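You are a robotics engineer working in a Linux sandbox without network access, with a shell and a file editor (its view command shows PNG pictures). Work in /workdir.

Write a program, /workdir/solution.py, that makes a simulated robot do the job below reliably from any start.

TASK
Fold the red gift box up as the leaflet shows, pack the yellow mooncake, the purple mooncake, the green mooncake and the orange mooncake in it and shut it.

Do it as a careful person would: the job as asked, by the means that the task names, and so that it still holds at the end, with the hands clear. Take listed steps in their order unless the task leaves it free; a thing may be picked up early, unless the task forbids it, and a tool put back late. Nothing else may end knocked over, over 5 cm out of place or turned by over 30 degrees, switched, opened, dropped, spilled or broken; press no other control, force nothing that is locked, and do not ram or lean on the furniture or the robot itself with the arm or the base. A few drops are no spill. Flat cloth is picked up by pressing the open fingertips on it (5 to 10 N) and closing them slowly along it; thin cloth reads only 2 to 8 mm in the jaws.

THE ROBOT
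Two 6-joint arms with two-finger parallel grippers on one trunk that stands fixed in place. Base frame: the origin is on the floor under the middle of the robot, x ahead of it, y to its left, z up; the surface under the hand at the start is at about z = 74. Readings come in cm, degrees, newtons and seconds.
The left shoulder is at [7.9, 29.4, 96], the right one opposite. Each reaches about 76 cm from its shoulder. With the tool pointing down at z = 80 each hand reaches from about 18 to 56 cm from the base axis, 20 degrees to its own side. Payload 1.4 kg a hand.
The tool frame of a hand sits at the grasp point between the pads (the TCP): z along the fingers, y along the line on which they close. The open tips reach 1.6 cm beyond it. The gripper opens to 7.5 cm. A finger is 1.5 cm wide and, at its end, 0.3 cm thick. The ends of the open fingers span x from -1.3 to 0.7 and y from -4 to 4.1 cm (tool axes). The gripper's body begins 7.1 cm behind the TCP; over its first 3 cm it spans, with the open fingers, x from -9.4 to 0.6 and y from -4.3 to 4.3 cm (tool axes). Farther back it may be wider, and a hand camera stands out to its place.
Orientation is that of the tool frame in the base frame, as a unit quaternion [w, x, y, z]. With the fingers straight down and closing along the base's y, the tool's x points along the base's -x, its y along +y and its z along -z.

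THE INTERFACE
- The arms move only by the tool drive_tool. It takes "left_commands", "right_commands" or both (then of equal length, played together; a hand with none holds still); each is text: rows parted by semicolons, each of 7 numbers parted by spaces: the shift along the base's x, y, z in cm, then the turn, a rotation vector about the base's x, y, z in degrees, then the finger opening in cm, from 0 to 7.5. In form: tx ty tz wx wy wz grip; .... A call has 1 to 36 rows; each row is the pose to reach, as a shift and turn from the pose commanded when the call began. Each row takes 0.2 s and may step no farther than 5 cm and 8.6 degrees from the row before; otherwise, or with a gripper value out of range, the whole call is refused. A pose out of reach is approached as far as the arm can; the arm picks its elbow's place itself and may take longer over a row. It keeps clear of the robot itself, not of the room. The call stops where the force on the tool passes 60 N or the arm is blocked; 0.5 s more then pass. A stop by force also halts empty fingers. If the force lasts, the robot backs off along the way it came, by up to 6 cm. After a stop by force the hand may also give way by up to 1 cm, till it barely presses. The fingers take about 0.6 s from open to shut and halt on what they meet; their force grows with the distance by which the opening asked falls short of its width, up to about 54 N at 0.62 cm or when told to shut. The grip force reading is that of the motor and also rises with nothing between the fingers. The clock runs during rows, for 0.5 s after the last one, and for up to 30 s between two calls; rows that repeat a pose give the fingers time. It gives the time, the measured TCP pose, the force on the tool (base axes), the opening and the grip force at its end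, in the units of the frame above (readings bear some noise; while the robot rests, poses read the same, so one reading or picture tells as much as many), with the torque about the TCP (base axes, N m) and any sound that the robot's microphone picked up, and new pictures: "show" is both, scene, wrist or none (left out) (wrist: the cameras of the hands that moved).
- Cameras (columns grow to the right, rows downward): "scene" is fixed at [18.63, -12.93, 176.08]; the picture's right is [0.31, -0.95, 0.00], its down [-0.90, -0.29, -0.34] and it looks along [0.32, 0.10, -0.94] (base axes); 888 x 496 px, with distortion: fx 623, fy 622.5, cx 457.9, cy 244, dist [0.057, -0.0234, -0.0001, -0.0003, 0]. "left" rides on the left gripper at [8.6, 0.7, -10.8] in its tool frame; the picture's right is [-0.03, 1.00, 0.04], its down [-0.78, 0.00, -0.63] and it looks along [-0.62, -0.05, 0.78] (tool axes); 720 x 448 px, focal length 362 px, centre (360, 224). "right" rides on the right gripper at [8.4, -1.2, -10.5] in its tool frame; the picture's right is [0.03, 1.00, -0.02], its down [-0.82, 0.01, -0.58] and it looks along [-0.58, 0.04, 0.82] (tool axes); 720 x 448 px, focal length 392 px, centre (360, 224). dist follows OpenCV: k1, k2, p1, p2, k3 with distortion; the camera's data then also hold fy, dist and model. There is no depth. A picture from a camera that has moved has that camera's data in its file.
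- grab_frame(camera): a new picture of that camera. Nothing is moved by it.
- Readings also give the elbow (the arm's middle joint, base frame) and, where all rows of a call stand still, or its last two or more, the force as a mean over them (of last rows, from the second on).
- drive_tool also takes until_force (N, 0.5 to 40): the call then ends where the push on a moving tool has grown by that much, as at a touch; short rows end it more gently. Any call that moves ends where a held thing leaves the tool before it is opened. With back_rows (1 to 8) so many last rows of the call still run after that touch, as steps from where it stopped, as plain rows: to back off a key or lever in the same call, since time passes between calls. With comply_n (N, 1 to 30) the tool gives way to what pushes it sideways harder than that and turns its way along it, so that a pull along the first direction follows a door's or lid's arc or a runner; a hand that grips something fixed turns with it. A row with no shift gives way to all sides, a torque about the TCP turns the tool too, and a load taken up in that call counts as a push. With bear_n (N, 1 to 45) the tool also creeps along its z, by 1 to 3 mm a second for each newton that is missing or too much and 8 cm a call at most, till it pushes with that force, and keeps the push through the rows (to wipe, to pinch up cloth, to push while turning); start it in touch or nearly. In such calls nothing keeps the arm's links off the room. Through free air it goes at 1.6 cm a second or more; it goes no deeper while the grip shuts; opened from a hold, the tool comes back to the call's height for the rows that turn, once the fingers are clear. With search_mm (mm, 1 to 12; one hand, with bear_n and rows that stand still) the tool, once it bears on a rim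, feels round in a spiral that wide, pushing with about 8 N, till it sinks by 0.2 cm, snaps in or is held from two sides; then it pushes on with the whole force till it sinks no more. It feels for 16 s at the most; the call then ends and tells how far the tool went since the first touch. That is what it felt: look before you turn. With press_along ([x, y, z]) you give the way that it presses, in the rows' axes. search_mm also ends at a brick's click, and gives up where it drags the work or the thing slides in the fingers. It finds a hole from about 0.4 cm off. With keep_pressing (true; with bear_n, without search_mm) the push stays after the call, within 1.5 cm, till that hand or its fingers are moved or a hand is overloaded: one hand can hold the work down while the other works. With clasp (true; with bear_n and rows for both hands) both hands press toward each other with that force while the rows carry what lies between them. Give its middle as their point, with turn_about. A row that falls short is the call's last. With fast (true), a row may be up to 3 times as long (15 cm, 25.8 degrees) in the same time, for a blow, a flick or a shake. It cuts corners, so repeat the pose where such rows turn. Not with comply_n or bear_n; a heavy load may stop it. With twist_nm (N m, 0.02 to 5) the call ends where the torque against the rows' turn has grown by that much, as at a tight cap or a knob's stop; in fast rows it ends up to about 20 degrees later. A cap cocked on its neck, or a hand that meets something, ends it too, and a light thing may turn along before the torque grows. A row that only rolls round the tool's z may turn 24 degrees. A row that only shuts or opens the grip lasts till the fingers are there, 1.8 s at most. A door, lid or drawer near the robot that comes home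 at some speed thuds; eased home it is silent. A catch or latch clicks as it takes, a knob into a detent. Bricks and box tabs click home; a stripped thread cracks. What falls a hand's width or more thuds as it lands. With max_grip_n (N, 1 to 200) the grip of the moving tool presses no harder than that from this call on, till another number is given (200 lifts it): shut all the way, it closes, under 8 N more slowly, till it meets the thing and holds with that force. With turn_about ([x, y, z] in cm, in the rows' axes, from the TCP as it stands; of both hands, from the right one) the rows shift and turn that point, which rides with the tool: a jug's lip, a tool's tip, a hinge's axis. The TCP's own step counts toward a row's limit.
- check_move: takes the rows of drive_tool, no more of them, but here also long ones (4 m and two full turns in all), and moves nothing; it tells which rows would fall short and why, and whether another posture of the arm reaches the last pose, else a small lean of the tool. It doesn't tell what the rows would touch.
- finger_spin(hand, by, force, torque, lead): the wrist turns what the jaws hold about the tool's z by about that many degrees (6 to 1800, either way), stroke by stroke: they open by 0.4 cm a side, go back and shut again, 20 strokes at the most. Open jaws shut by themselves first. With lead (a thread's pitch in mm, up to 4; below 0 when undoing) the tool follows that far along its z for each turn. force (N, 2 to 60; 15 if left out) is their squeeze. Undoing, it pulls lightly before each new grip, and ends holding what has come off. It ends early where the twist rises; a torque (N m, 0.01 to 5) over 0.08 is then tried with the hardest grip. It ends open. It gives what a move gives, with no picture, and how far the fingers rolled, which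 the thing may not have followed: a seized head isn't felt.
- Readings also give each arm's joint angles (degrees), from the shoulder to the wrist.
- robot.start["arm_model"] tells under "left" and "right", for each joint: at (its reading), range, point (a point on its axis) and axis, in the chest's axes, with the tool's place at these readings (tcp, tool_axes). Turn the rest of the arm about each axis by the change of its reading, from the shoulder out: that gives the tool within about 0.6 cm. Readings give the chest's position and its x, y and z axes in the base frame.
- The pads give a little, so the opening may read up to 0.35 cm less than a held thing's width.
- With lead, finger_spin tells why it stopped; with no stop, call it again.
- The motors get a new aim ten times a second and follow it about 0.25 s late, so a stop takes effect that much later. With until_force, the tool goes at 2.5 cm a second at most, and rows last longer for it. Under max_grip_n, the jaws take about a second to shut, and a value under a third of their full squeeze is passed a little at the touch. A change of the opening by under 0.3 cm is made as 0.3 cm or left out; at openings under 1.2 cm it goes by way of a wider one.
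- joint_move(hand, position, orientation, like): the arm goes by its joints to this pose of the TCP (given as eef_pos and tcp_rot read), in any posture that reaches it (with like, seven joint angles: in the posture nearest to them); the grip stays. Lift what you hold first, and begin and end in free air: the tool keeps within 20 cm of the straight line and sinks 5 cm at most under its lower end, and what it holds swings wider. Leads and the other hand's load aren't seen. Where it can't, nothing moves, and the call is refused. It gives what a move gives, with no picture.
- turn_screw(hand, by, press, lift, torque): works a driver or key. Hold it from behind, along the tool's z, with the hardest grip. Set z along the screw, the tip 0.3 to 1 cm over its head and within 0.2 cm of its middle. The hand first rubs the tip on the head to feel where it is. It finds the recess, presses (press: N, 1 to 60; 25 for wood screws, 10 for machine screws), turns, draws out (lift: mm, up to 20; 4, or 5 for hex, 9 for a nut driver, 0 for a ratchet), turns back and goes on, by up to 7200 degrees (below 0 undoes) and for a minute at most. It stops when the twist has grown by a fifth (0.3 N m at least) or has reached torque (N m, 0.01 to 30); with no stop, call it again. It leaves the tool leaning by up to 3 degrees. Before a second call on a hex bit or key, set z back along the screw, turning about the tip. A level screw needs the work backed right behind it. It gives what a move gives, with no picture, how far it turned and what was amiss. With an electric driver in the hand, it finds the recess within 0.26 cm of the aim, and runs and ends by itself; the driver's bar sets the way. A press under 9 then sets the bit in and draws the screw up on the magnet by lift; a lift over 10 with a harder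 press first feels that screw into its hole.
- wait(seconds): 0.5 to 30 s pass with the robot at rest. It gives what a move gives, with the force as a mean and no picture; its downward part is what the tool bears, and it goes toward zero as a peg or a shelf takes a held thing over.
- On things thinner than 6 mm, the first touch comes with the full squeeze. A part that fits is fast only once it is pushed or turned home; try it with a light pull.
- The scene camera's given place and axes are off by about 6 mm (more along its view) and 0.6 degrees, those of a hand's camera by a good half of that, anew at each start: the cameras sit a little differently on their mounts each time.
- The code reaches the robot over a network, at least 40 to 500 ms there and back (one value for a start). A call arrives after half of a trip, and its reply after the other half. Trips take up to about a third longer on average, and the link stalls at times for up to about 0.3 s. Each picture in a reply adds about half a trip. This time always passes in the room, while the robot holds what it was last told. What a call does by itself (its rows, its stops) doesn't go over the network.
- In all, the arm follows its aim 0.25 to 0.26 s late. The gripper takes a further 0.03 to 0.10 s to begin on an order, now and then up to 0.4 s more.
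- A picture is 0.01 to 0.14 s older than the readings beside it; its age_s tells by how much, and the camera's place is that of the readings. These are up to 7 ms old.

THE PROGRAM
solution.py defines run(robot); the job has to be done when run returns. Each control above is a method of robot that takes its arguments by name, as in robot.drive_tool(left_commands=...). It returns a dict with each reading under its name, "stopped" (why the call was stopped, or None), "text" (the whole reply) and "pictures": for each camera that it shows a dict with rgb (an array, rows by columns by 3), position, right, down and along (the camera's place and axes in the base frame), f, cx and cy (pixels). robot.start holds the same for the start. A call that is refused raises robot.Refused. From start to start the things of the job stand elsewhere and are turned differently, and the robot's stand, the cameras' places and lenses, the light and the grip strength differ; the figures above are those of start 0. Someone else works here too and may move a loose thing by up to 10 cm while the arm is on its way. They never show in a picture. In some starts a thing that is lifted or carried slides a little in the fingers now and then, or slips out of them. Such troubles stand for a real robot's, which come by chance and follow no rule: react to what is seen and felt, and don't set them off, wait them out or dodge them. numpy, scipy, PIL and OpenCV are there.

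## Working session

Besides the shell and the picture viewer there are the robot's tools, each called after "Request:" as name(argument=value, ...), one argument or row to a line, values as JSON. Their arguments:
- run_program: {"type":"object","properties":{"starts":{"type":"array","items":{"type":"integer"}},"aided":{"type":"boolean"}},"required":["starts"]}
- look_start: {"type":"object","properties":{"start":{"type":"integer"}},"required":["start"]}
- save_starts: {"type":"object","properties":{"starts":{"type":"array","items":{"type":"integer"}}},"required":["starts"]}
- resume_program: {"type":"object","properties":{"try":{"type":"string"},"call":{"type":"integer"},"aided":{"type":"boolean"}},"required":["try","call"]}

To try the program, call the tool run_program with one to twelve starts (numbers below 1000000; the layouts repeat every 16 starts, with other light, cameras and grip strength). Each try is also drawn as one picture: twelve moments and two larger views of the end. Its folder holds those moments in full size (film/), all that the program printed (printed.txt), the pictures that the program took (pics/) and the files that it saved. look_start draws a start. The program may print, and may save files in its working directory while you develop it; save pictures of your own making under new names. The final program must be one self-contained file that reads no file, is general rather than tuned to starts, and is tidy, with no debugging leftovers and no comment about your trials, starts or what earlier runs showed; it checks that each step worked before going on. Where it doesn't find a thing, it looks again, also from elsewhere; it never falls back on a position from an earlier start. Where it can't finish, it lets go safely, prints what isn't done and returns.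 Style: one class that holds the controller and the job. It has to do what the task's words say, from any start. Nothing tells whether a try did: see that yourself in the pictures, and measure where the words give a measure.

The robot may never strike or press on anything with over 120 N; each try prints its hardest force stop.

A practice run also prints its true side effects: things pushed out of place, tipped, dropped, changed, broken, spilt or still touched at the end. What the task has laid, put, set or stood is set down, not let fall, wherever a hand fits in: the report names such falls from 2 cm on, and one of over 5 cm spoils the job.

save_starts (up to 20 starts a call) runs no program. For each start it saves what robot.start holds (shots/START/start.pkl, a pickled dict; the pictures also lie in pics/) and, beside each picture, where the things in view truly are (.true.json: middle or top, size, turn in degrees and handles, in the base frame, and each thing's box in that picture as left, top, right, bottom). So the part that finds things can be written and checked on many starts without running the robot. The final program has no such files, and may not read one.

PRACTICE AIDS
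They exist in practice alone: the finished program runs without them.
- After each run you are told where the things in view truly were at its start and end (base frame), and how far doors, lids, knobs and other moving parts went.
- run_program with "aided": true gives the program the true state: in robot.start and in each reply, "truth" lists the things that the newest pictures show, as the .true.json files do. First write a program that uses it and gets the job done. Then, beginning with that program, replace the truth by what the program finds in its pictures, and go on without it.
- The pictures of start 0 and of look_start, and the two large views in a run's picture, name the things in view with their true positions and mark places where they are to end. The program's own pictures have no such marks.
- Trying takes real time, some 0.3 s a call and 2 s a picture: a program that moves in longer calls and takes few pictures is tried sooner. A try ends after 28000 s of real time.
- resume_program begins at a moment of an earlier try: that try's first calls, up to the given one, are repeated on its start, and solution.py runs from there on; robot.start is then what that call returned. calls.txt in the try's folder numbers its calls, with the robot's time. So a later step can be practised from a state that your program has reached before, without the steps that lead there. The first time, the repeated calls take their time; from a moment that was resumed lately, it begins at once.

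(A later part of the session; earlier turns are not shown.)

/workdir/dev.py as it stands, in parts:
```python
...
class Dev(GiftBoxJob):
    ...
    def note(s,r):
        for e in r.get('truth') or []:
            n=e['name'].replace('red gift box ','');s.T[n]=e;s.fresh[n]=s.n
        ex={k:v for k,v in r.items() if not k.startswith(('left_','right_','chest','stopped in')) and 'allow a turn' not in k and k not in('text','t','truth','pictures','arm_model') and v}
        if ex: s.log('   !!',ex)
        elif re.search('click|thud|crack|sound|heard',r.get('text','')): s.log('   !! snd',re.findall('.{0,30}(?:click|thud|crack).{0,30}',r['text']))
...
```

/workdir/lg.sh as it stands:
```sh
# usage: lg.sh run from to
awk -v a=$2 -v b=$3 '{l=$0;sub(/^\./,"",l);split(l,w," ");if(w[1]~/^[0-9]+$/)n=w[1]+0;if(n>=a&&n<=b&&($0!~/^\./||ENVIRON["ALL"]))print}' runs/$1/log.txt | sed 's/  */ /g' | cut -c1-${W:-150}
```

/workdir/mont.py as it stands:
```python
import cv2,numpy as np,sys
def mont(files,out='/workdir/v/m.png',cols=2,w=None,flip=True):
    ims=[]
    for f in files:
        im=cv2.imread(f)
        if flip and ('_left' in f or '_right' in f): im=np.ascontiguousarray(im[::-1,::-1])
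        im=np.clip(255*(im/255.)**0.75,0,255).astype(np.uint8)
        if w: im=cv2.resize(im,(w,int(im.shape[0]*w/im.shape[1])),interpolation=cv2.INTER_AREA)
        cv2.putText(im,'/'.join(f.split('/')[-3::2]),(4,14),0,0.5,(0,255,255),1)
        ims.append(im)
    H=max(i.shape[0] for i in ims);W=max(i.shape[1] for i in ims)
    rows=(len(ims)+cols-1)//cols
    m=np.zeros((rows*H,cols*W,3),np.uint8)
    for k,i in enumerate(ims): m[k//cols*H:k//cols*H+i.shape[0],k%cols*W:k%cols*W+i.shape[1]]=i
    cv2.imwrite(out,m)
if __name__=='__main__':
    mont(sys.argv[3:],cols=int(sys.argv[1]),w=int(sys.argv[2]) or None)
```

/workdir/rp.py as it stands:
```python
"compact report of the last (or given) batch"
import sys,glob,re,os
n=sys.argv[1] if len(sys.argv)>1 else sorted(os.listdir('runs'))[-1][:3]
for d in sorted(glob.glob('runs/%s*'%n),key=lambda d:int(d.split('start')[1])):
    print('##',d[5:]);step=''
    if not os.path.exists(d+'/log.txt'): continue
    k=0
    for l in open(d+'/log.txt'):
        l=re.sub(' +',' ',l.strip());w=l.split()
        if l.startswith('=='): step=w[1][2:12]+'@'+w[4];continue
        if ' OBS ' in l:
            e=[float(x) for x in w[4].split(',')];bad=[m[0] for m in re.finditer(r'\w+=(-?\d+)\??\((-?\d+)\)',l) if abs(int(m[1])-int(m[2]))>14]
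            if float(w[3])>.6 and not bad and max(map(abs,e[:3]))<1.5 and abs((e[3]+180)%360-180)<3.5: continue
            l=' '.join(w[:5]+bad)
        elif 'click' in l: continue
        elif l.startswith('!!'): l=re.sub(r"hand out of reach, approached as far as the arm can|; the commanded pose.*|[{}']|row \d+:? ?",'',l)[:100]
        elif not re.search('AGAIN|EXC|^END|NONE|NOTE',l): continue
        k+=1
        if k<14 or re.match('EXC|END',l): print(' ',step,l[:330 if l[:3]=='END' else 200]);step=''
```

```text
truly, at the end (base frame, cm): red gift box middle [45.5, 1.8, 73.2], turned -91.0 degrees; red gift box left wall top middle [45.6, 11.3, 79.5], turned to 90.0 degrees (shut 90.0, open 0.0); red gift box left outer wall middle [45.6, 11.6, 76.4], turned to 89.6 degrees (shut 90.0, open 0.0); red gift box right wall top middle [45.4, -7.8, 79.5], turned to 93.7 degrees (shut 90.0, open 0.0); red gift box left inner wall middle [45.6, 10.9, 76.4], turned to 89.4 degrees (shut 90.0, open 0.0); red gift box left lid wing middle [45.6, 10.3, 77.0], turned to 94.1 degrees (shut 90.0, open 0.0); red gift box right outer wall middle [45.4, -8.1, 76.4], turned to 89.6 degrees (shut 90.0, open 0.0); red gift box right inner wall middle [45.4, -7.4, 76.4], turned to 85.7 degrees (shut 90.0, open 0.0); red gift box right lid wing middle [45.4, -6.6, 77.0], turned to 98.2 degrees (shut 90.0, open 0.0); red gift box front wall middle [39.1, 1.8, 76.4], turned to 89.5 degrees (shut 90.0, open 0.0); red gift box tuck flap middle [39.4, 1.8, 76.3], turned to 88.3 degrees (shut 90.0, open 0.0); red gift box lid middle [45.6, 1.8, 79.3], turned to 91.3 degrees (shut 90.0, open 0.0); red gift box back wall middle [51.9, 1.7, 76.4], turned to 90.8 degrees (shut 90.0, open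 0.0)
truly, parts that move: red gift box left inner wall turns from 90 (shut) to 0 (open) degrees: 0 at the start, -0.1 to 134.8 on the way, 89.4 at the end; red gift box left wall top turns from 90 (shut) to 0 (open) degrees: 0 at the start, 0 to 93.6 on the way, 90 at the end; red gift box left outer wall turns from 90 (shut) to 0 (open) degrees: 0 at the start, -0.1 to 90.7 on the way, 89.6 at the end; red gift box left front ear turns from 90 (shut) to 0 (open) degrees: -0 at the start, -13.1 to 146.8 on the way, 89.6 at the end; red gift box left back ear turns from 90 (shut) to 0 (open) degrees: 0 at the start, 0 to 144 on the way, 89.6 at the end; red gift box front wall turns from 90 (shut) to 0 (open) degrees: 0 at the start, 0 to 141.1 on the way, 89.5 at the end; red gift box back wall turns from 90 (shut) to 0 (open) degrees: -0 at the start, -0 to 114 on the way, 90.8 at the end; red gift box left lid wing turns from 90 (shut) to 0 (open) degrees: 0 at the start, 0 to 158.2 on the way, 94.1 at the end

start 39: the program ran to its end; ended at 1655 s after 921 calls; force stops 0; side effects: none; picture: runs/126_start39/film.png
truly, at the start (base frame, cm): red gift box middle [41.7, 15.5, 75.0], turned -70.0 degrees; yellow mooncake middle [61.6, 51.1, 76.0], turned 44.0 degrees; red gift box inside top [42.0, 15.7, 75.2], turned -70.0 degrees; purple mooncake middle [50.2, -21.0, 76.0], turned -5.0 degrees; green mooncake middle [70.4, 4.7, 76.0], turned -14.0 degrees; orange mooncake middle [49.6, 43.8, 76.0], turned 20.0 degrees; red gift box left inner wall middle [34.7, 34.2, 75.0], turned to 0.0 degrees (shut 90.0, open 0.0); red gift box left wall top middle [35.9, 31.0, 75.0], turned to 0.0 degrees (shut 90.0, open 0.0); red gift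 box left outer wall middle [37.1, 27.7, 75.0], turned to 0.0 degrees (shut 90.0, open 0.0); red gift box left front ear middle [28.5, 23.8, 75.0], turned to -0.0 degrees (shut 90.0, open 0.0); red gift box left back ear middle [46.2, 30.4, 75.0], turned to 0.0 degrees (shut 90.0, open 0.0)
truly, at the end (base frame, cm): red gift box middle [45.0, -1.4, 75.0], turned -88.0 degrees; red gift box right wall top middle [45.3, -10.9, 81.3], turned to 93.7 degrees (shut 90.0, open 0.0); red gift box right outer wall middle [45.3, -11.2, 78.2], turned to 89.6 degrees (shut 90.0, open 0.0); red gift box left wall top middle [44.7, 8.2, 81.3], turned to 86.3 degrees (shut 90.0, open 0.0); red gift box right inner wall middle [45.3, -10.5, 78.2], turned to 85.6 degrees (shut 90.0, open 0.0); red gift box right lid wing middle [45.3, -9.8, 78.7], turned to 96.8 degrees (shut 90.0, open 0.0); red gift box left outer wall middle [44.7, 8.5, 78.2], turned to 89.6 degrees (shut 90.0, open 0.0); red gift box left inner wall middle [44.7, 7.8, 78.3], turned to 93.0 degrees (shut 90.0, open 0.0); red gift box left lid wing middle [44.7, 7.0, 78.8], turned to 99.0 degrees (shut 90.0, open 0.0); red gift box front wall middle [38.6, -1.6, 78.1], turned to 89.5 degrees (shut 90.0, open 0.0); red gift box tuck flap middle [38.9, -1.6, 78.0], turned to 88.3 degrees (shut 90.0, open 0.0); red gift box lid middle [45.1, -1.4, 81.1], turned to 91.3 degrees (shut 90.0, open 0.0); red gift box back wall middle [51.3, -1.1, 78.2], turned to 90.8 degrees (shut 90.0, open 0.0)
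truly, parts that move: red gift box left inner wall turns from 90 (shut) to 0 (open) degrees: 0 at the start, -0.3 to 128.9 on the way, 93 at the end; red gift box left wall top turns from 90 (shut) to 0 (open) degrees: 0 at the start, -0.4 to 89.3 on the way, 86.3 at the end; red gift box left outer wall turns from 90 (shut) to 0 (open) degrees: 0 at the start, -0.1 to 92 on the way, 89.6 at the end; red gift box left front ear turns from 90 (shut) to 0 (open) degrees: -0 at the start, -4.9 to 149.8 on the way, 89.6 at the end; red gift box left back ear turns from 90 (shut) to 0 (open) degrees: 0 at the start, 0 to 147.3 on the way, 89.6 at the end; red gift box right inner wall turns from 90 (shut) to 0 (open) degrees: 0 at the start, 0 to 140.3 on the way, 85.6 at the end; red gift box right front ear turns from 90 (shut) to 0 (open) degrees: -0 at the start, -4.9 to 151.1 on the way, 89.6 at the end; red gift box right wall top turns from 90 (shut) to 0 (open) degrees: 0 at the start, -0.1 to 94.9 on the way, 93.7 at the end

start 41: the program ran to its end; ended at 1512 s after 907 calls; force stops 0; side effects: none; picture: runs/126_start41/film.png
truly, at the start (base frame, cm): red gift box middle [34.4, 10.7, 73.5], turned -80.0 degrees; yellow mooncake middle [30.8, 46.2, 74.5], turned -71.0 degrees; red gift box inside top [34.8, 10.7, 73.6], turned -80.0 degrees; purple mooncake middle [57.3, -25.2, 74.5], turned -88.0 degrees; green mooncake middle [23.1, 39.9, 74.5], turned 102.0 degrees; orange mooncake middle [49.3, -12.5, 74.5], turned -6.0 degrees; red gift box left outer wall middle [32.0, 23.5, 73.5], turned to 0.0 degrees (shut 90.0, open 0.0); red gift box left wall top middle [31.4, 26.9, 73.5], turned to 0.0 degrees (shut 90.0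, open 0.0); red gift box left inner wall middle [30.8, 30.3, 73.5], turned to 0.0 degrees (shut 90.0, open 0.0); red gift box left front ear middle [22.9, 21.1, 73.5], turned to -0.0 degrees (shut 90.0, open 0.0); red gift box left back ear middle [41.4, 24.5, 73.5], turned to 0.0 degrees (shut 90.0, open 0.0); red gift box front wall middle [25.0, 8.9, 73.5], turned to 0.0 degrees (shut 90.0, open 0.0); red gift box back wall middle [43.8, 12.4, 73.5], turned to -0.0 degrees (shut 90.0, open 0.0); red gift box left lid wing middle [51.2, 25.0, 73.5], turned to 0.0 degrees (shut 90.0, open 0.0); red gift box lid middle [53.0, 14.1, 73.5], turned to -0.0 degrees (shut 90.0, open 0.0); red gift box right outer wall middle [36.7, -2.1, 73.5], turned to 0.0 degrees (shut 90.0, open 0.0)
truly, at the end (base frame, cm): red gift box middle [43.1, -1.4, 73.5], turned -84.0 degrees; red gift box right wall top middle [44.0, -10.9, 79.7], turned to 93.6 degrees (shut 90.0, open 0.0); red gift box left wall top middle [42.1, 8.1, 79.8], turned to 90.0 degrees (shut 90.0, open 0.0); red gift box right outer wall middle [44.1, -11.2, 76.6], turned to 89.6 degrees (shut 90.0, open 0.0); red gift box right inner wall middle [44.0, -10.5, 76.6], turned to 85.8 degrees (shut 90.0, open 0.0); red gift box right lid wing middle [43.9, -9.8, 77.2], turned to 97.6 degrees (shut 90.0, open 0.0); red gift box left outer wall middle [42.1, 8.4, 76.6], turned to 89.6 degrees (shut 90.0, open 0.0); red gift box left inner wall middle [42.1, 7.7, 76.7], turned to 89.3 degrees (shut 90.0, open 0.0); red gift box left lid wing middle [42.2, 6.9, 77.2], turned to 97.9 degrees (shut 90.0, open 0.0); red gift box front wall middle [36.7, -2.1, 76.6], turned to 89.3 degrees (shut 90.0, open 0.0);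 red gift box tuck flap middle [37.0, -2.0, 76.5], turned to 88.4 degrees (shut 90.0, open 0.0); red gift box lid middle [43.1, -1.4, 79.5], turned to 91.2 degrees (shut 90.0, open 0.0); red gift box back wall middle [49.4, -0.8, 76.6], turned to 90.9 degrees (shut 90.0, open 0.0)
truly, parts that move: red gift box left outer wall turns from 90 (shut) to 0 (open) degrees: 0 at the start, -0.1 to 91.4 on the way, 89.6 at the end; red gift box left wall top turns from 90 (shut) to 0 (open) degrees: 0 at the start, -0.1 to 93.9 on the way, 90 at the end; red gift box left inner wall turns from 90 (shut) to 0 (open) degrees: 0 at the start, 0 to 134.8 on the way, 89.3 at the end; red gift box left front ear turns from 90 (shut) to 0 (open) degrees: -0 at the start, -12.1 to 148.4 on the way, 89.6 at the end; red gift box left back ear turns from 90 (shut) to 0 (open) degrees: 0 at the start, 0 to 146 on the way, 89.6 at the end; red gift box front wall turns from 90 (shut) to 0 (open) degrees: 0 at the start, 0 to 140.6 on the way, 89.3 at the end; red gift box back wall turns from 90 (shut) to 0 (open) degrees: -0 at the start, -0.1 to 115.2 on the way, 90.9 at the end; red gift box left lid wing turns from 90 (shut) to 0 (open) degrees: 0 at the start, -2.8 to 164.2 on the way, 97.9 at the end
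Trying again to fold the right front ear, as the left hand has missed the card.

start 44: the program ran to its end; ended at 166 s after 128 calls; force stops 0; side effects: none; picture: runs/126_start44/film.png
truly, at the start (base frame, cm): red gift box middle [38.4, -12.4, 73.5], turned -102.0 degrees; yellow mooncake middle [43.1, -43.5, 74.6], turned -4.0 degrees; red gift box inside top [38.8, -12.4, 73.7], turned -102.0 degrees; purple mooncake middle [56.1, -36.7, 74.6], turned 115.0 degrees; green mooncake middle [43.2, 21.2, 74.6], turned 161.0 degrees; orange mooncake middle [50.8, 20.9, 74.6], turned 80.0 degrees; red gift box left front ear middle [31.6, 1.6, 73.5], turned to -0.0 degrees (shut 90.0, open 0.0); red gift box left inner wall middle [42.4, 7.2, 73.5], turned to 0.0 degrees (shut 90.0, open 0.0); red gift box left wall top middle [41.7, 3.8, 73.5], turned to 0.0 degrees (shut 90.0, open 0.0); red gift box left outer wall middle [41.0, 0.4, 73.5], turned to 0.0 degrees (shut 90.0, open 0.0); red gift box front wall middle [29.0, -10.5, 73.5], turned to 0.0 degrees (shut 90.0, open 0.0); red gift box right front ear middle [26.7, -22.6, 73.5], turned to -0.0 degrees (shut 90.0, open 0.0); red gift box left back ear middle [50.1, -2.1, 73.5], turned to 0.0 degrees (shut 90.0, open 0.0); red gift box right outer wall middle [35.8, -25.1, 73.5], turned to 0.0 degrees (shut 90.0, open 0.0); red gift box right wall top middle [35.1, -28.5, 73.5], turned to 0.0 degrees (shut 90.0, open 0.0); red gift box right inner wall middle [34.4, -31.9, 73.5], turned to 0.0 degrees (shut 90.0, open 0.0)
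truly, at the end (base frame, cm): red gift box middle [38.4, -12.4, 73.5], turned -102.0 degrees; yellow mooncake middle [42.0, -52.3, 74.6], turned -33.0 degrees; red gift box inside top [38.8, -12.4, 73.7], turned -102.0 degrees; purple mooncake middle [56.1, -36.7, 74.6], turned 115.0 degrees; green mooncake middle [43.2, 21.2, 74.6], turned 161.0 degrees; orange mooncake middle [50.8, 20.9, 74.6], turned 80.0 degrees; red gift box right lid wing middle [54.9, -27.0, 73.5], turned to 0.0 degrees (shut 90.0, open 0.0); red gift box right back ear middle [45.1, -26.4, 73.5], turned to 0.0 degrees (shut 90.0, open 0.0); red gift box right inner wall middle [34.4, -31.9, 73.5], turned to 0.0 degrees (shut 90.0, open 0.0); red gift box lid middle [56.9, -16.1, 73.5], turned to -0.0 degrees (shut 90.0, open 0.0); red gift box right wall top middle [35.1, -28.5, 73.5], turned to 0.0 degrees (shut 90.0, open 0.0); red gift box tuck flap middle [65.8, -18.0, 73.5], turned to -0.0 degrees (shut 90.0, open 0.0); red gift box right outer wall middle [35.8, -25.1, 73.5], turned to 0.0 degrees (shut 90.0, open 0.0); red gift box back wall middle [47.8, -14.3, 73.5], turned to -0.0 degrees (shut 90.0, open 0.0); leaflet middle [80.6, -19.5, 86.6], turned -99.0 degrees; red gift box right front ear middle [26.7, -22.6, 73.5], turned to -0.0 degrees (shut 90.0, open 0.0)
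truly, parts that move: red gift box left front ear turns from 90 (shut) to 0 (open) degrees: -0 at the start, -0 to -0 on the way, -0 at the end; red gift box left inner wall turns from 90 (shut) to 0 (open) degrees: 0 at the start, 0 to 0 on the way, 0 at the end; red gift box left wall top turns from 90 (shut) to 0 (open) degrees: 0 at the start, 0 to 0 on the way, 0 at the end; red gift box left outer wall turns from 90 (shut) to 0 (open) degrees: 0 at the start, 0 to 0 on the way, 0 at the end; red gift box front wall turns from 90 (shut) to 0 (open) degrees: 0 at the start, 0 to 0 on the way, 0 at the end; red gift box right front ear turns from 90 (shut) to 0 (open) degrees: -0 at the start, -0 to -0 on the way, -0 at the end; red gift box left back ear turns from 90 (shut) to 0 (open) degrees: 0 at the start, 0 to 0 on the way, 0 at the end; red gift box right outer wall turns from 90 (shut) to 0 (open) degrees: 0 at the start, 0 to 0 on the way, 0 at the end

start 45: the program ran to its end; ended at 200 s after 123 calls; force stops 0; side effects: moon lotus is still touched; picture: runs/126_start45/film.png
truly, at the start (base frame, cm): red gift box middle [31.5, 10.6, 75.1], turned -76.0 degrees; yellow mooncake middle [36.3, -15.9, 76.2], turned 18.0 degrees; red gift box inside top [31.9, 10.7, 75.2], turned -76.0 degrees; purple mooncake middle [47.4, 48.1, 76.2], turned 107.0 degrees; green mooncake middle [48.5, -11.9, 76.2], turned 15.0 degrees; orange mooncake middle [40.7, 34.5, 76.2], turned 62.0 degrees; red gift box right front ear middle [25.3, -3.6, 75.1], turned to -0.0 degrees (shut 90.0, open 0.0); red gift box right outer wall middle [34.6, -2.0, 75.1], turned to 0.0 degrees (shut 90.0, open 0.0); red gift box right wall top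 middle [35.5, -5.4, 75.1], turned to 0.0 degrees (shut 90.0, open 0.0); red gift box left wall top middle [27.6, 26.6, 75.1], turned to 0.0 degrees (shut 90.0, open 0.0); red gift box left outer wall middle [28.4, 23.3, 75.1], turned to 0.0 degrees (shut 90.0, open 0.0); red gift box front wall middle [22.3, 8.4, 75.1], turned to 0.0 degrees (shut 90.0, open 0.0); red gift box left inner wall middle [26.8, 30.0, 75.1], turned to 0.0 degrees (shut 90.0, open 0.0); red gift box right inner wall middle [36.3, -8.7, 75.1], turned to 0.0 degrees (shut 90.0, open 0.0); red gift box left back ear middle [37.7, 24.9, 75.1], turned to 0.0 degrees (shut 90.0, open 0.0); red gift box left front ear middle [19.4, 20.4, 75.1], turned to -0.0 degrees (shut 90.0, open 0.0)
truly, at the end (base frame, cm): red gift box middle [31.5, 10.6, 75.1], turned -76.0 degrees; yellow mooncake middle [36.2, -16.1, 80.4], turned 18.0 degrees; red gift box inside top [31.9, 10.7, 75.2], turned -76.0 degrees; purple mooncake middle [47.4, 48.1, 76.2], turned 107.0 degrees; green mooncake middle [48.5, -11.9, 76.2], turned 15.0 degrees; red gift box right inner wall middle [36.3, -8.7, 75.1], turned to 0.0 degrees (shut 90.0, open 0.0); red gift box right wall top middle [35.5, -5.4, 75.1], turned to 0.0 degrees (shut 90.0, open 0.0); red gift box right outer wall middle [34.6, -2.0, 75.1], turned to 0.0 degrees (shut 90.0, open 0.0); red gift box right front ear middle [25.3, -3.6, 75.1], turned to -0.0 degrees (shut 90.0, open 0.0); red gift box right back ear middle [43.6, 0.9, 75.1], turned to 0.0 degrees (shut 90.0, open 0.0); red gift box left inner wall middle [26.8, 30.0, 75.1], turned to 0.0 degrees (shut 90.0, open 0.0); red gift box left wall top middle [27.6, 26.6, 75.1], turned to 0.0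 degrees (shut 90.0, open 0.0); red gift box left back ear middle [37.7, 24.9, 75.1], turned to 0.0 degrees (shut 90.0, open 0.0); red gift box left outer wall middle [28.4, 23.3, 75.1], turned to 0.0 degrees (shut 90.0, open 0.0); red gift box right lid wing middle [52.7, 4.5, 75.1], turned to 0.0 degrees (shut 90.0, open 0.0); red gift box front wall middle [22.3, 8.4, 75.1], turned to 0.0 degrees (shut 90.0, open 0.0)
truly, parts that move: red gift box right front ear turns from 90 (shut) to 0 (open) degrees: -0 at the start, -0 to -0 on the way, -0 at the end; red gift box right outer wall turns from 90 (shut) to 0 (open) degrees: 0 at the start, 0 to 0 on the way, 0 at the end; red gift box right wall top turns from 90 (shut) to 0 (open) degrees: 0 at the start, 0 to 0 on the way, 0 at the end; red gift box left wall top turns from 90 (shut) to 0 (open) degrees: 0 at the start, 0 to 0 on the way, 0 at the end; red gift box left outer wall turns from 90 (shut) to 0 (open) degrees: 0 at the start, 0 to 0 on the way, 0 at the end; red gift box front wall turns from 90 (shut) to 0 (open) degrees: 0 at the start, 0 to 0 on the way, 0 at the end; red gift box left inner wall turns from 90 (shut) to 0 (open) degrees: 0 at the start, 0 to 0 on the way, 0 at the end; red gift box right inner wall turns from 90 (shut) to 0 (open) degrees: 0 at the start, 0 to 0 on the way, 0 at the end

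start 46: the program ran to its end; ended at 1458 s after 888 calls; force stops 0; side effects: none; picture: runs/126_start46/film.png
truly, at the start (base frame, cm): red gift box middle [40.5, 7.6, 73.6], turned -72.0 degrees; yellow mooncake middle [30.8, 35.0, 74.8], turned 172.0 degrees; red gift box inside top [40.9, 7.7, 73.8], turned -72.0 degrees; purple mooncake middle [48.5, 38.0, 74.8], turned -158.0 degrees; green mooncake middle [60.0, -24.8, 74.8], turned -163.0 degrees; orange mooncake middle [37.1, -24.3, 74.8], turned 81.0 degrees; red gift box right front ear middle [35.5, -7.1, 73.6], turned to -0.0 degrees (shut 90.0, open 0.0); red gift box front wall middle [31.5, 4.6, 73.6], turned to 0.0 degrees (shut 90.0, open 0.0); red gift box left front ear middle [27.7, 16.4, 73.6], turned to -0.0 degrees (shut 90.0, open 0.0); red gift box right outer wall middle [44.6, -4.7, 73.6], turned to 0.0 degrees (shut 90.0, open 0.0); red gift box left outer wall middle [36.4, 20.0, 73.6], turned to 0.0 degrees (shut 90.0, open 0.0); red gift box left wall top middle [35.3, 23.3, 73.6], turned to 0.0 degrees (shut 90.0, open 0.0); red gift box right wall top middle [45.7, -8.0, 73.6], turned to 0.0 degrees (shut 90.0, open 0.0); red gift box left inner wall middle [34.2, 26.5, 73.6], turned to 0.0 degrees (shut 90.0, open 0.0); red gift box right inner wall middle [46.8, -11.3, 73.6], turned to 0.0 degrees (shut 90.0, open 0.0); red gift box left back ear middle [45.6, 22.3, 73.6], turned to 0.0 degrees (shut 90.0, open 0.0)
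truly, at the end (base frame, cm): red gift box middle [43.5, 1.2, 73.6], turned -91.0 degrees; red gift box left wall top middle [43.7, 10.7, 79.9], turned to 91.4 degrees (shut 90.0, open 0.0); red gift box left outer wall middle [43.7, 11.0, 76.8], turned to 89.6 degrees (shut 90.0, open 0.0); red gift box left lid wing middle [43.7, 9.6, 77.4], turned to 97.1 degrees (shut 90.0, open 0.0); red gift box right wall top middle [43.2, -8.3, 79.9], turned to 93.6 degrees (shut 90.0, open 0.0); red gift box right outer wall middle [43.2, -8.7, 76.8], turned to 89.6 degrees (shut 90.0, open 0.0); red gift box right inner wall middle [43.2, -7.9, 76.8], turned to 85.7 degrees (shut 90.0, open 0.0); red gift box right lid wing middle [43.3, -7.2, 77.4], turned to 97.3 degrees (shut 90.0, open 0.0); red gift box lid middle [43.6, 1.2, 79.7], turned to 91.5 degrees (shut 90.0, open 0.0); red gift box front wall middle [37.0, 1.3, 76.8], turned to 89.5 degrees (shut 90.0, open 0.0); red gift box tuck flap middle [37.4, 1.3, 76.7], turned to 88.1 degrees (shut 90.0, open 0.0); red gift box back wall middle [49.8, 1.0, 76.8], turned to 90.6 degrees (shut 90.0, open 0.0)
truly, parts that move: red gift box right front ear turns from 90 (shut) to 0 (open) degrees: -0 at the start, -13.3 to 149.9 on the way, 89.6 at the end; red gift box front wall turns from 90 (shut) to 0 (open) degrees: 0 at the start, 0 to 141.2 on the way, 89.5 at the end; red gift box left front ear turns from 90 (shut) to 0 (open) degrees: -0 at the start, -13.3 to 145.6 on the way, 89.6 at the end; red gift box right outer wall turns from 90 (shut) to 0 (open) degrees: 0 at the start, -0.1 to 90.6 on the way, 89.6 at the end; red gift box left outer wall turns from 90 (shut) to 0 (open) degrees: 0 at the start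, -0.1 to 91 on the way, 89.6 at the end; red gift box left wall top turns from 90 (shut) to 0 (open) degrees: 0 at the start, -0.2 to 94.8 on the way, 91.4 at the end; red gift box right wall top turns from 90 (shut) to 0 (open) degrees: 0 at the start, -0.5 to 94.9 on the way, 93.6 at the end; red gift box left inner wall turns from 90 (shut) to 0 (open) degrees: 0 at the start, 0 to 137.3 on the way, 88 at the end

start 47: the program ran to its end; ended at 1564 s after 898 calls; force stops 0; side effects: none; picture: runs/126_start47/film.png
truly, at the start (base frame, cm): red gift box middle [32.3, -4.9, 74.7], turned -95.0 degrees; yellow mooncake middle [27.4, 21.7, 75.8], turned -36.0 degrees; red gift box inside top [32.7, -4.9, 74.9], turned -95.0 degrees; purple mooncake middle [33.2, -45.2, 75.8], turned 109.0 degrees; green mooncake middle [44.3, -34.9, 75.8], turned -54.0 degrees; orange mooncake middle [39.5, 28.2, 75.8], turned 42.0 degrees; red gift box left front ear middle [24.1, 8.3, 74.7], turned to -0.0 degrees (shut 90.0, open 0.0); red gift box right wall top middle [30.9, -21.3, 74.7], turned to 0.0 degrees (shut 90.0, open 0.0); red gift box right outer wall middle [31.2, -17.8, 74.7], turned to 0.0 degrees (shut 90.0, open 0.0); red gift box right inner wall middle [30.6, -24.7, 74.7], turned to 0.0 degrees (shut 90.0, open 0.0); red gift box left outer wall middle [33.5, 8.1, 74.7], turned to 0.0 degrees (shut 90.0, open 0.0); red gift box right back ear middle [40.6, -18.0, 74.7], turned to 0.0 degrees (shut 90.0, open 0.0); red gift box left wall top middle [33.8, 11.6, 74.7], turned to 0.0 degrees (shut 90.0, open 0.0); red gift box front wall middle [22.9, -4.0, 74.7], turned to 0.0 degrees (shut 90.0, open 0.0); red gift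 box left inner wall middle [34.1, 15.0, 74.7], turned to 0.0 degrees (shut 90.0, open 0.0); red gift box right front ear middle [21.9, -16.3, 74.7], turned to -0.0 degrees (shut 90.0, open 0.0)
truly, at the end (base frame, cm): red gift box middle [44.6, -0.7, 74.7], turned -99.0 degrees; red gift box right wall top middle [43.1, -10.1, 81.0], turned to 93.8 degrees (shut 90.0, open 0.0); red gift box right outer wall middle [43.0, -10.4, 77.9], turned to 89.6 degrees (shut 90.0, open 0.0); red gift box left wall top middle [46.2, 8.7, 81.0], turned to 88.4 degrees (shut 90.0, open 0.0); red gift box right inner wall middle [43.1, -9.7, 77.9], turned to 85.6 degrees (shut 90.0, open 0.0); red gift box right lid wing middle [43.3, -9.0, 78.5], turned to 98.2 degrees (shut 90.0, open 0.0); red gift box left outer wall middle [46.2, 9.0, 77.9], turned to 89.6 degrees (shut 90.0, open 0.0); red gift box left inner wall middle [46.1, 8.3, 77.9], turned to 91.0 degrees (shut 90.0, open 0.0); red gift box left lid wing middle [46.0, 7.5, 78.5], turned to 98.9 degrees (shut 90.0, open 0.0); red gift box lid middle [44.7, -0.7, 80.8], turned to 91.5 degrees (shut 90.0, open 0.0); red gift box front wall middle [38.3, 0.3, 77.8], turned to 89.6 degrees (shut 90.0, open 0.0); red gift box back wall middle [50.9, -1.8, 77.9], turned to 90.6 degrees (shut 90.0, open 0.0)
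truly, parts that move: red gift box left front ear turns from 90 (shut) to 0 (open) degrees: -0 at the start, -13.4 to 143.2 on the way, 89.6 at the end; red gift box right wall top turns from 90 (shut) to 0 (open) degrees: 0 at the start, 0 to 95 on the way, 93.8 at the end; red gift box right outer wall turns from 90 (shut) to 0 (open) degrees: 0 at the start, -0.1 to 90.6 on the way, 89.6 at the end; red gift box right inner wall turns from 90 (shut) to 0 (open) degrees: 0 at the start, 0 to 139.7 on the way, 85.6 at the end; red gift box left outer wall turns from 90 (shut) to 0 (open) degrees: 0 at the start, -0.1 to 90.6 on the way, 89.6 at the end; red gift box right back ear turns from 90 (shut) to 0 (open) degrees: 0 at the start, 0 to 145.8 on the way, 89.6 at the end; red gift box left wall top turns from 90 (shut) to 0 (open) degrees: 0 at the start, 0 to 92.7 on the way, 88.4 at the end; red gift box front wall turns from 90 (shut) to 0 (open) degrees: 0 at the start, 0 to 141.3 on the way, 89.6 at the end
```

```bash
cd /workdir && python3 rp.py 126 | grep -v '^ *[a-z_(@0-9]* *END' | cut -c1-190
```

```text
## 126_start33
   !! head pan, tilt: [3.5, 63.7]
  survey()@0 !! head pan, tilt: [3.5, 63.7]
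   !! head pan, tilt: [3.5, 63.7]
   !! head pan, tilt: [3.5, 63.7]
   !! head pan, tilt: [3.5, 63.7]
   7 OBS l 0.57 0.4,-0.0,-0.2,0.2
   !! head pan, tilt: [3.5, 63.7]
   !! head pan, tilt: [3.5, 63.7]
   !! head pan, tilt: [3.5, 63.7]
   !! head pan, tilt: [3.5, 63.7]
   !! head pan, tilt: [3.5, 63.7]
   !! head pan, tilt: [3.5, 63.7]
   !! head pan, tilt: [3.5, 63.7]
## 126_start34
   !! head pan, tilt: [0.8, 64.1]
  survey()@0 !! head pan, tilt: [0.8, 64.1]
   !! head pan, tilt: [0.8, 64.1]
   !! head pan, tilt: [0.8, 64.1]
   !! head pan, tilt: [0.8, 64.1]
   !! head pan, tilt: [0.8, 64.1]
   !! head pan, tilt: [0.8, 64.1]
   !! head pan, tilt: [0.8, 64.1]
   !! head pan, tilt: [0.8, 64.1]
   !! head pan, tilt: [0.8, 64.1]
   !! head pan, tilt: [0.8, 64.1]
   !! head pan, tilt: [0.8, 64.1]
   !! head pan, tilt: [0.8, 64.1]
  fold_end_w@153 EXC Unfinished('I could not fold the front wall') [('fold_end_walls', 1843), ('bend', 1793), ('until', 93), ('until', 1774)]
## 126_start35
  fold_end_w@134 !! stopped: stopped in (right hand): the held thing left the tool
## 126_start36
  make_room(@24 41 MEAS pur d32.9 NONE
   43 MEAS pur d32.9 NONE
   45 MEAS pur d22.8 NONE
   47 MEAS pur d22.8 NONE
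   49 MEAS pur d13.5 NONE
   51 MEAS pur d13.5 NONE
   53 MEAS pur d6.2 NONE
   55 MEAS pur d6.2 NONE
   130 MEAS gre d6.2 NONE
   132 MEAS gre d6.2 NONE
   134 MEAS gre d6.2 NONE
   EXC Unfinished('the right hand has no free way') [('make_room', 1829), ('set_aside', 1734), ('pick', 1655), ('close_in', 1635), ('travel', 944)]
## 126_start37
  make_room(@24 36 MEAS gre d3.5 NONE
   38 MEAS gre d3.5 NONE
  fold_end_w@123 -- fold the front wall 221 AGAIN1
   -- fold the front wall 246 AGAIN2
   NOTE 274 I could not fold the front wall
   NOTE refind 278
   283 OBS lrs 0.13 -13.1,13.3,-0.2,-27.1
   -- fold the front wall 286 AGAIN1
   -- fold the front wall 310 AGAIN1
   -- fold the front wall 334 AGAIN2
   NOTE 362 I could not fold the front wall
   NOTE refind 366
   371 OBS lrs 0.15 -15.2,6.4,-0.2,-14.6
   EXC Unfinished('I could not fold the front wall') [('fold_end_walls', 1843), ('bend', 1793), ('until', 93), ('until', 1774)]
## 126_start38
  fold_end_w@168 303 OBS ls 0.88 -0.3,-0.2,-0.3,0.4 fw=104?(83)
   306 OBS ls 0.75 -0.4,-0.2,-0.3,0.3 fw=102(83)
  fold_ears(@307 337 OBS ls 0.77 -0.1,-0.5,-0.3,-0.3 fw=102?(83)
   366 OBS rs 0.81 -0.4,0.1,-0.2,0.4 fw=102?(83)
   369 OBS rs 0.95 -0.1,-0.1,-0.2,-0.1 fw=102?(83)
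## 126_start39
  fold_end_w@171 -- fold the front wall 270 AGAIN1
  fold_side_@499 !! stopped: stopped in (left hand): the held thing left the tool
   !! stopped: stopped in (left hand): the held thing left the tool
  fold_lid_f@757 812 OBS ls 0.88 0.0,-0.2,-0.3,-0.1 llw=119?(99)
## 126_start41
  make_room(@24 82 MEAS pur d8.5 NONE
   84 MEAS pur d8.5 NONE
   86 MEAS pur d8.5 NONE
  fold_end_w@155 !! stopped: stopped in (left hand): the held thing left the tool
  fold_ears(@288 349 OBS rs 0.85 0.2,0.2,-0.1,0.3 fw=100?(83)
   352 OBS rs 0.85 0.1,0.2,-0.1,0.1 fw=101(83)
   NOTE 360 the left hand has missed the card
   NOTE refind 365
   370 OBS lrs 0.77 0.1,0.2,-0.0,0.0 fw=85(66)
   370 OBS lrs 0.29 -10.7,1.5,-0.1,-5.9 fw=101?(66)
   373 OBS ls 0.74 0.1,0.2,-0.0,-0.0 fw=85(66)
   -- fold the right front ear 373 AGAIN1
   376 OBS rs 0.78 0.2,0.2,-0.0,0.1 fw=84(66)
## 126_start44
  make_room(@24 44 MEAS gre d8.0 NONE
   46 MEAS gre d8.0 NONE
   51 MEAS yel d14.5 NONE
   53 MEAS yel d14.5 NONE
   55 MEAS pur d6.2 NONE
   57 MEAS pur d6.2 NONE
   99 MEAS pur d0.4 NONE
   106 MEAS pur d0.4 NONE
   114 MEAS pur d0.4 NONE
   120 MEAS pur d0.4 NONE
   128 MEAS pur d0.4 NONE
   EXC Unfinished('the purple mooncake cannot be picked up') [('make_room', 1829), ('set_aside', 1734), ('pick', 1672)]
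## 126_start45
  make_room(@24 39 MEAS yel d22.5 NONE
   41 MEAS yel d22.5 NONE
   43 MEAS pur d8.4 NONE
   45 MEAS pur d8.4 NONE
   47 MEAS ora d7.2 NONE
   49 MEAS ora d7.2 NONE
   51 MEAS ora d4.0 NONE
   87 MEAS pur d14.7 NONE
   89 MEAS pur d14.7 NONE
   91 MEAS gre d17.3 NONE
   93 MEAS gre d17.3 NONE
   95 MEAS gre d12.1 NONE
   97 MEAS gre d12.1 NONE
   EXC Unfinished('the right hand has no free way') [('make_room', 1829), ('set_aside', 1737), ('put', 1680), ('travel', 944)]
## 126_start46
  pack_cakes@566 !! stopped: stopped in (right hand): the held thing left the tool
  fold_lid_f@722 777 OBS ls 0.85 0.7,0.4,-0.2,-0.0 llw=114?(97)
## 126_start47
  fold_end_w@146 -- fold the front wall 258 AGAIN1
  fold_ears(@313 367 OBS rs 0.90 -0.3,0.5,-0.0,0.8 fw=103?(84)
   370 OBS rs 0.89 -0.2,0.4,-0.0,0.4 fw=102?(84)
```

```bash
cd /workdir && sed -i "s/not k.startswith(('left_','right_','chest','stopped in'))/not k.startswith(('left_','right_','chest','stopped in','head'))/" dev.py && sed -i "s/        elif 'click' in l: continue/        elif 'click' in l or 'head pan' in l: continue/" rp.py && grep -l 'head pan' runs/*/log.txt; python3 rp.py 126 | grep -v '^ *[a-z_(@0-9]* *END' | cut -c1-190 | head -32; ls runs/126_start33 | head -5; cat runs/126_start33/pics/000_scene.json | cut -c1-600; ls -la --time-style=full-iso runs/126_start3[345]/log.txt; python3 mont.py 2 640 runs/126_start33/pics/000_scene.png runs/126_start34/pics/000_scene.png runs/126_start36/pics/000_scene.png runs/126_start45/pics/000_scene.png
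```

```text
runs/126_start33/log.txt
runs/126_start34/log.txt
## 126_start33
  survey()@0 7 OBS l 0.57 0.4,-0.0,-0.2,0.2
  make_room(@24 38 MEAS pur d6.8 NONE
   40 MEAS pur d6.8 NONE
   42 MEAS pur d14.8 NONE
   44 MEAS pur d14.8 NONE
   46 MEAS pur d22.1 NONE
   48 MEAS pur d22.1 NONE
   50 MEAS pur d16.0 NONE
   52 MEAS pur d16.0 NONE
   54 MEAS pur d5.9 NONE
   56 MEAS pur d5.9 NONE
   58 MEAS pur d12.1 NONE
   60 MEAS pur d12.1 NONE
## 126_start34
  make_room(@24 36 MEAS yel d8.8 NONE
   38 MEAS yel d8.8 NONE
   51 MEAS pur d7.8 NONE
   53 MEAS pur d7.8 NONE
   55 MEAS pur d7.8 NONE
  fold_end_w@153 NOTE 275 the left hand was stopped: row 1 (row 1: the arm would meet the other arm; short by 2.4 cm
   NOTE refind 285
   290 OBS lrs 0.13 17.1,-13.7,-0.1,45.6
   -- fold the front wall 293 AGAIN1
   NOTE 309 the left hand was stopped: row 1 (row 1: the arm would meet the other arm; short by 2.9 cm
   NOTE refind 319
   324 OBS lrs 0.13 16.1,-12.7,-0.1,45.4
   -- fold the front wall 327 AGAIN2
   EXC Unfinished('I could not fold the front wall') [('fold_end_walls', 1843), ('bend', 1793), ('until', 93), ('until', 1774)]
## 126_start35
  fold_end_w@134 !! stopped: stopped in (right hand): the held thing left the tool
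## 126_start36
at000.pkl
at003.pkl
at005.pkl
at007.pkl
at009.pkl
{"position": [1.87, 0.39, 148.01], "right": [0.0605, -0.9982, 0.0], "down": [-0.8951, -0.0542, -0.4426], "along": [0.4418, 0.0268, -0.8967], "f": 403.4, "cx": 444.1, "cy": 237.1, "fy": 404.2, "dist": [0.1, -0.0276, 0.0003, 0.0007, 0], "model": "radial", "age_s": 0.099}
-rw-r--r-- 1 agent agent 95140 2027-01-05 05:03:26.331552861 +0000 runs/126_start33/log.txt
-rw-r--r-- 1 agent agent 33655 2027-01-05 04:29:35.493414816 +0000 runs/126_start34/log.txt
-rw-r--r-- 1 agent agent 47735 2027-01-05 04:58:12.625135223 +0000 runs/126_start35/log.txt
```

View /workdir/v/m.png

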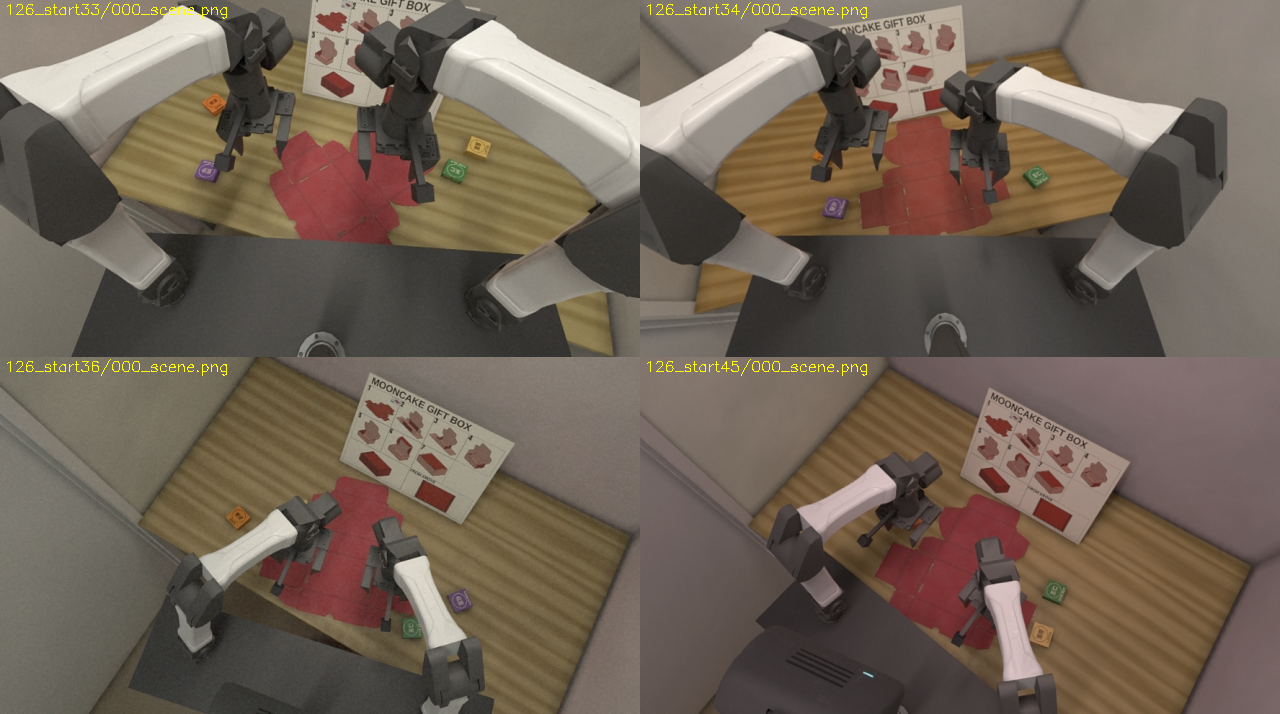

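```bash
cd /workdir && W=170 sh lg.sh 126_start34 262 280; echo; W=130 sh lg.sh 126_start37 192 222
```

```text
 262 settle l -10.9,3.6,1.9 e 0.2,0.1,-0.1 w5.8 
 !! {'head pan, tilt': [0.8, 64.1]}
 263 settle l -11.0,3.6,1.9 e 0.1,0.1,-0.1 w5.8 
 !! {'head pan, tilt': [0.8, 64.1]}
 264 settle l -11.0,3.5,1.9 e 0.1,-0.0,-0.1 w5.8 
 !! {'head pan, tilt': [0.8, 64.1]}
 !! {'head pan, tilt': [0.8, 64.1]}
 !! {'head pan, tilt': [0.8, 64.1]}
 267 push_fron l -8.9,3.3,2.0 e -0.0,-0.2,0.0 w5.8 
 !! {'head pan, tilt': [0.8, 64.1]}
 268 follow l -8.4,3.3,2.9 e 0.1,-0.2,-0.0 w5.4 F2.7 fw=31
 !! {'head pan, tilt': [0.8, 64.1]}
 269 follow l -8.0,3.2,3.6 e 0.1,-0.3,0.0 w5.4 F2.1 fw=38
 !! {'head pan, tilt': [0.8, 64.1]}
 270 follow l -7.6,3.3,4.1 e 0.1,-0.2,-0.1 w5.1 F2.5 fw=45
 !! {'left hand out of reach, approached as far as the arm can': 'row 2 (row 2: the arm would meet the other arm; short by 0.7 cm and 0.0 degrees)', 'head pan, tilt': [0.
 271 follow l -7.4,3.3,4.2 e -0.2,-0.2,-0.6 w5.2 F2.9 
 !! {'left hand out of reach, approached as far as the arm can': 'row 1 (row 1: the arm would meet the other arm; short by 2.5 cm and 3.0 degrees)', 'head pan, tilt': [0.
 !! {'left hand out of reach, approached as far as the arm can': 'row 1 (row 1: the arm would meet the other arm; short by 2.5 cm and 3.0 degrees)', 'head pan, tilt': [0.
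 !! {'left hand out of reach, approached as far as the arm can': 'row 1 (row 1: the arm would meet the other arm; short by 2.5 cm and 3.0 degrees)', 'head pan, tilt': [0.
 !! {'left hand out of reach, approached as far as the arm can': 'row 1 (row 1: the arm would meet the other arm; short by 2.4 cm and 3.0 degrees)', 'head pan, tilt': [0.
 275 follow l -7.4,3.3,4.2 e 0.0,0.0,0.0 w5.2 F0.0 
NOTE 275 the left hand was stopped: row 1 (row 1: the arm would meet the other arm; short by 2.4 cm
 !! {'left hand out of reach, approached as far as the arm can': 'row 1 (row 1: the arm would meet the other arm; short by 1.8 cm and 2.0 degrees)', 'head pan, tilt': [0.
 !! {'left hand out of reach, approached as far as the arm can': 'row 1 (row 1: the arm would meet the other arm; short by 1.6 cm and 2.0 degrees)', 'head pan, tilt': [0.
 !! {'left hand out of reach, approached as far as the arm can': 'row 1 (row 1: the arm would meet the other arm; short by 1.6 cm and 2.0 degrees)', 'head pan, tilt': [0.
 !! {'left hand out of reach, approached as far as the arm can': 'row 6 (row 6: the arm would meet the other arm; short by 0.9 cm and 0.0 degrees)', 'head pan, tilt': [0.
 279 let_go l -7.0,2.7,14.3 e 0.0,0.0,0.0 w5.1 fw=26
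 !! {'head pan, tilt': [0.8, 64.1]}
 280 let_go r 0.4,6.0,7.4 e 0.2,0.1,0.3 w7.0 
 !! {'head pan, tilt': [0.8, 64.1]}

 192 push_back l 10.9,7.1,3.1 e -0.1,0.0,-0.3 w0.0 bw=62
 193 push_back l 12.0,18.2,5.7 e 0.2,0.1,0.6 w0.0 LIM3 
 194 travel l 2.0,7.5,17.1 e -0.7,-0.1,-0.5 w7.5 LIM34 
 196 OBS ls 0.91 0.3,-0.5,-0.3,0.3 bw=63 llw=26 0.2s
-- fold the front wall 196 
-- fold the front wall 196 
 197 let_go r -5.6,4.6,6.9 e 0.4,0.0,0.5 w2.6 
 200 lever l -9.9,6.3,1.3 e -0.1,0.3,0.0 w7.5 
 201 settle l -9.8,6.0,1.3 e 0.0,-0.0,0.1 w7.5 
 202 lever l -7.9,6.0,0.4 e 0.4,0.0,0.3 w7.5 box(45.5 -0.6 75.0 -6 t0)
 203 lever l -8.1,6.0,0.1 e -0.1,0.0,-0.2 w7.5 
 204 lever l -8.0,5.9,0.1 e -0.1,-0.1,-0.1 w7.5 
 205 lever l -8.1,5.9,0.0 e -0.2,-0.1,-0.2 w7.5 
 206 lever l -8.3,5.9,-0.0 e -0.4,-0.1,-0.2 w7.1 
 207 lever l -8.4,6.0,-0.1 e -0.5,-0.0,-0.3 w6.8 
 208 lever l -8.5,6.0,-0.1 e -0.6,-0.0,-0.3 w6.5 
 209 lever l -8.7,6.0,-0.1 e -0.8,-0.0,-0.3 w6.2 
 210 lever l -9.0,5.9,-0.1 e -0.5,-0.1,-0.2 w6.2 
 211 lever l -8.9,6.0,-0.1 e -0.3,-0.0,-0.2 w6.2 
 212 lever l -9.0,6.1,-0.3 e -0.4,0.1,-0.3 w6.2 
 213 lever l -9.1,6.1,-0.3 e -0.6,0.1,-0.4 w5.9 
 214 lever l -8.0,6.2,1.4 e -0.2,0.2,-1.0 w5.8 LIM4 
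 216 lever l -8.4,6.0,1.0 e 0.1,0.0,-0.5 w5.8 LIM4 
 217 lever l -9.0,6.2,1.9 e -0.6,0.2,0.4 w7.4 bw=60
 218 lever l -11.5,6.6,6.6 e -0.5,0.5,-0.3 w7.5 
 221 OBS ls 0.86 0.3,-0.5,-0.2,0.8 bw=61 llw=26 0.3s
-- fold the front wall 221 AGAIN1
```

```bash
cd /workdir && W=150 ALL=1 sh lg.sh 126_start36 122 140; echo; W=150 ALL=1 sh lg.sh 126_start45 108 125; echo; W=150 ALL=1 sh lg.sh 126_start44 92 107; ls runs/126_start44/pics | tail -12 | tr '\n' ' '
```

```text
.122 travel r -6.1,35.6,24.2 e 0.1,-0.1,0.3 w7.5 
.123 travel r -10.1,30.7,10.8 e -0.2,-0.0,-0.1 w7.5 
 124 MEAS gre d0.1 0.69 err 0.1,-0.0 y-1 sz-0.1 h128
.125 travel r -10.8,22.1,6.4 e -0.5,0.3,-0.0 w7.5 
 126 settle r -10.2,21.8,6.2 e 0.0,0.0,-0.2 w7.5 gre(28.0 -21.5 74.3 18 t0)
 127 settle r -10.0,21.7,6.4 e 0.2,-0.1,-0.0 w7.5 gre(22.4 -20.7 74.3 17 t0)
 128 settle r -10.2,21.7,6.5 e 0.1,-0.1,0.1 w7.5 
 129 settle r -10.0,21.7,6.5 e 0.2,-0.1,0.1 w7.5 
 130 MEAS gre d6.2 NONE
.131 travel r -10.3,30.5,10.8 e -0.5,-0.2,-0.1 w7.5 
 132 MEAS gre d6.2 NONE
.133 travel r -12.4,30.2,11.0 e -0.0,-0.1,0.1 w7.5 
 134 MEAS gre d6.2 NONE
.135 travel r -17.1,20.7,13.4 e -0.2,0.2,0.1 w7.5 
 136 MEAS gre d0.4 0.66 err -0.2,-0.3 y-0 sz-0.1 h124
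EXC Unfinished('the right hand has no free way') [('make_room', 1829), ('set_aside', 1734), ('pick', 1655), ('close_in', 1635), ('travel', 944)]
END 136 t194 box(37.2 1.9 73.3 3 t0) yel(52.5 18.7 74.3 -144 t0) pur(44.6 -45.1 74.3 -23 t0) gre(22.4 -20.7 74.3 17 t0) ora(46.1 42.5 74.3 -162 t0)

 108 MEAS yel d0.9 0.69 err 0.8,0.2 y2 sz0.0 h37
.109 travel r -2.8,27.1,6.2 e -0.2,0.1,-0.2 w7.5 
 110 settle r -2.2,27.1,6.4 e 0.3,0.0,0.0 w7.5 
 111 settle r -2.2,26.9,6.6 e 0.3,-0.1,0.1 w7.5 
 112 settle r -2.4,27.0,6.5 e 0.1,-0.0,0.1 w7.5 
 113 settle r -2.6,27.0,6.4 e -0.0,0.0,0.0 w7.5 
 114 MEAS yel d0.9 0.64 err 0.8,-0.2 y0 sz0.0 h37
 115 pick r -1.7,27.3,3.1 e -0.2,0.0,-0.3 w7.5 g0.0 
 116 settle r -1.7,27.3,3.2 e -0.1,0.0,-0.2 w7.5 
 117 settle r -1.6,27.3,3.2 e -0.1,-0.0,-0.2 w7.5 
 118 settle r -1.5,27.3,3.4 e 0.0,-0.0,-0.0 w7.5 
 119 pick r -1.6,27.2,0.8 e -0.1,-0.1,0.0 w7.5 g0.0 arm:0.1 
 120 squeeze r -1.6,27.1,0.8 e -0.0,-0.2,-0.0 w5.3 arm:-1.4 
 121 squeeze r -1.6,27.1,0.8 e -0.0,-0.2,-0.0 w5.3 arm:-1.4 
 122 pick r -1.5,27.1,5.0 e 0.1,-0.2,0.2 w5.3 g2.2 arm:-0.9 yel(36.3 -16.0 80.4 18 t0)
.123 travel l 6.6,22.5,22.4 e -0.0,0.1,0.0 w7.5 
EXC Unfinished('the right hand has no free way') [('make_room', 1829), ('set_aside', 1737), ('put', 1680), ('travel', 944)]
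END 123 t199 box(31.5 10.6 75.1 14 t0) yel(36.2 -16.1 80.4 18 t0) pur(47.4 48.1 76.2 107 t0) gre(48.5 -11.9 76.2 15 t0) ora(38.5 56.1 76.2 38 t0)

. 92 travel r 15.3,20.5,10.9 e 0.1,0.2,-0.1 w7.5 
 93 MEAS pur d0.4 0.63 err 0.2,-0.3 y-0 sz0.1 h329
. 94 travel r 21.9,21.3,6.3 e 0.2,-0.0,-0.1 w7.5 
 95 settle r 22.1,21.2,6.5 e 0.5,-0.2,0.1 w7.5 
 96 settle r 21.9,21.3,6.6 e 0.3,-0.0,0.1 w7.5 
 97 settle r 21.6,21.3,6.3 e -0.1,-0.0,-0.1 w7.5 
 98 settle r 21.6,21.4,6.3 e -0.1,0.0,-0.1 w7.5 
 99 MEAS pur d0.4 NONE
.100 travel r 15.1,20.4,11.1 e -0.0,0.1,0.1 w7.5 
 101 MEAS pur d0.4 0.63 err 0.1,-0.4 y-0 sz0.1 h331
.102 travel r 21.6,21.5,6.3 e -0.1,0.1,-0.1 w7.5 
 103 settle r 22.0,21.2,6.6 e 0.3,-0.2,0.2 w7.5 
 104 settle r 21.9,21.2,6.4 e 0.2,-0.2,-0.1 w7.5 
 105 settle r 21.7,21.4,6.3 e 0.1,-0.0,-0.1 w7.5 
 106 MEAS pur d0.4 NONE
.107 travel r 14.8,20.5,10.9 e -0.3,0.1,-0.0 w7.5 
126_right.json 126_right.png 133_right.json 133_right.png 135_right.json 135_right.png 140_right.json 140_right.png 142_right.json 142_right.png 149_right.json 149_right.png 
```

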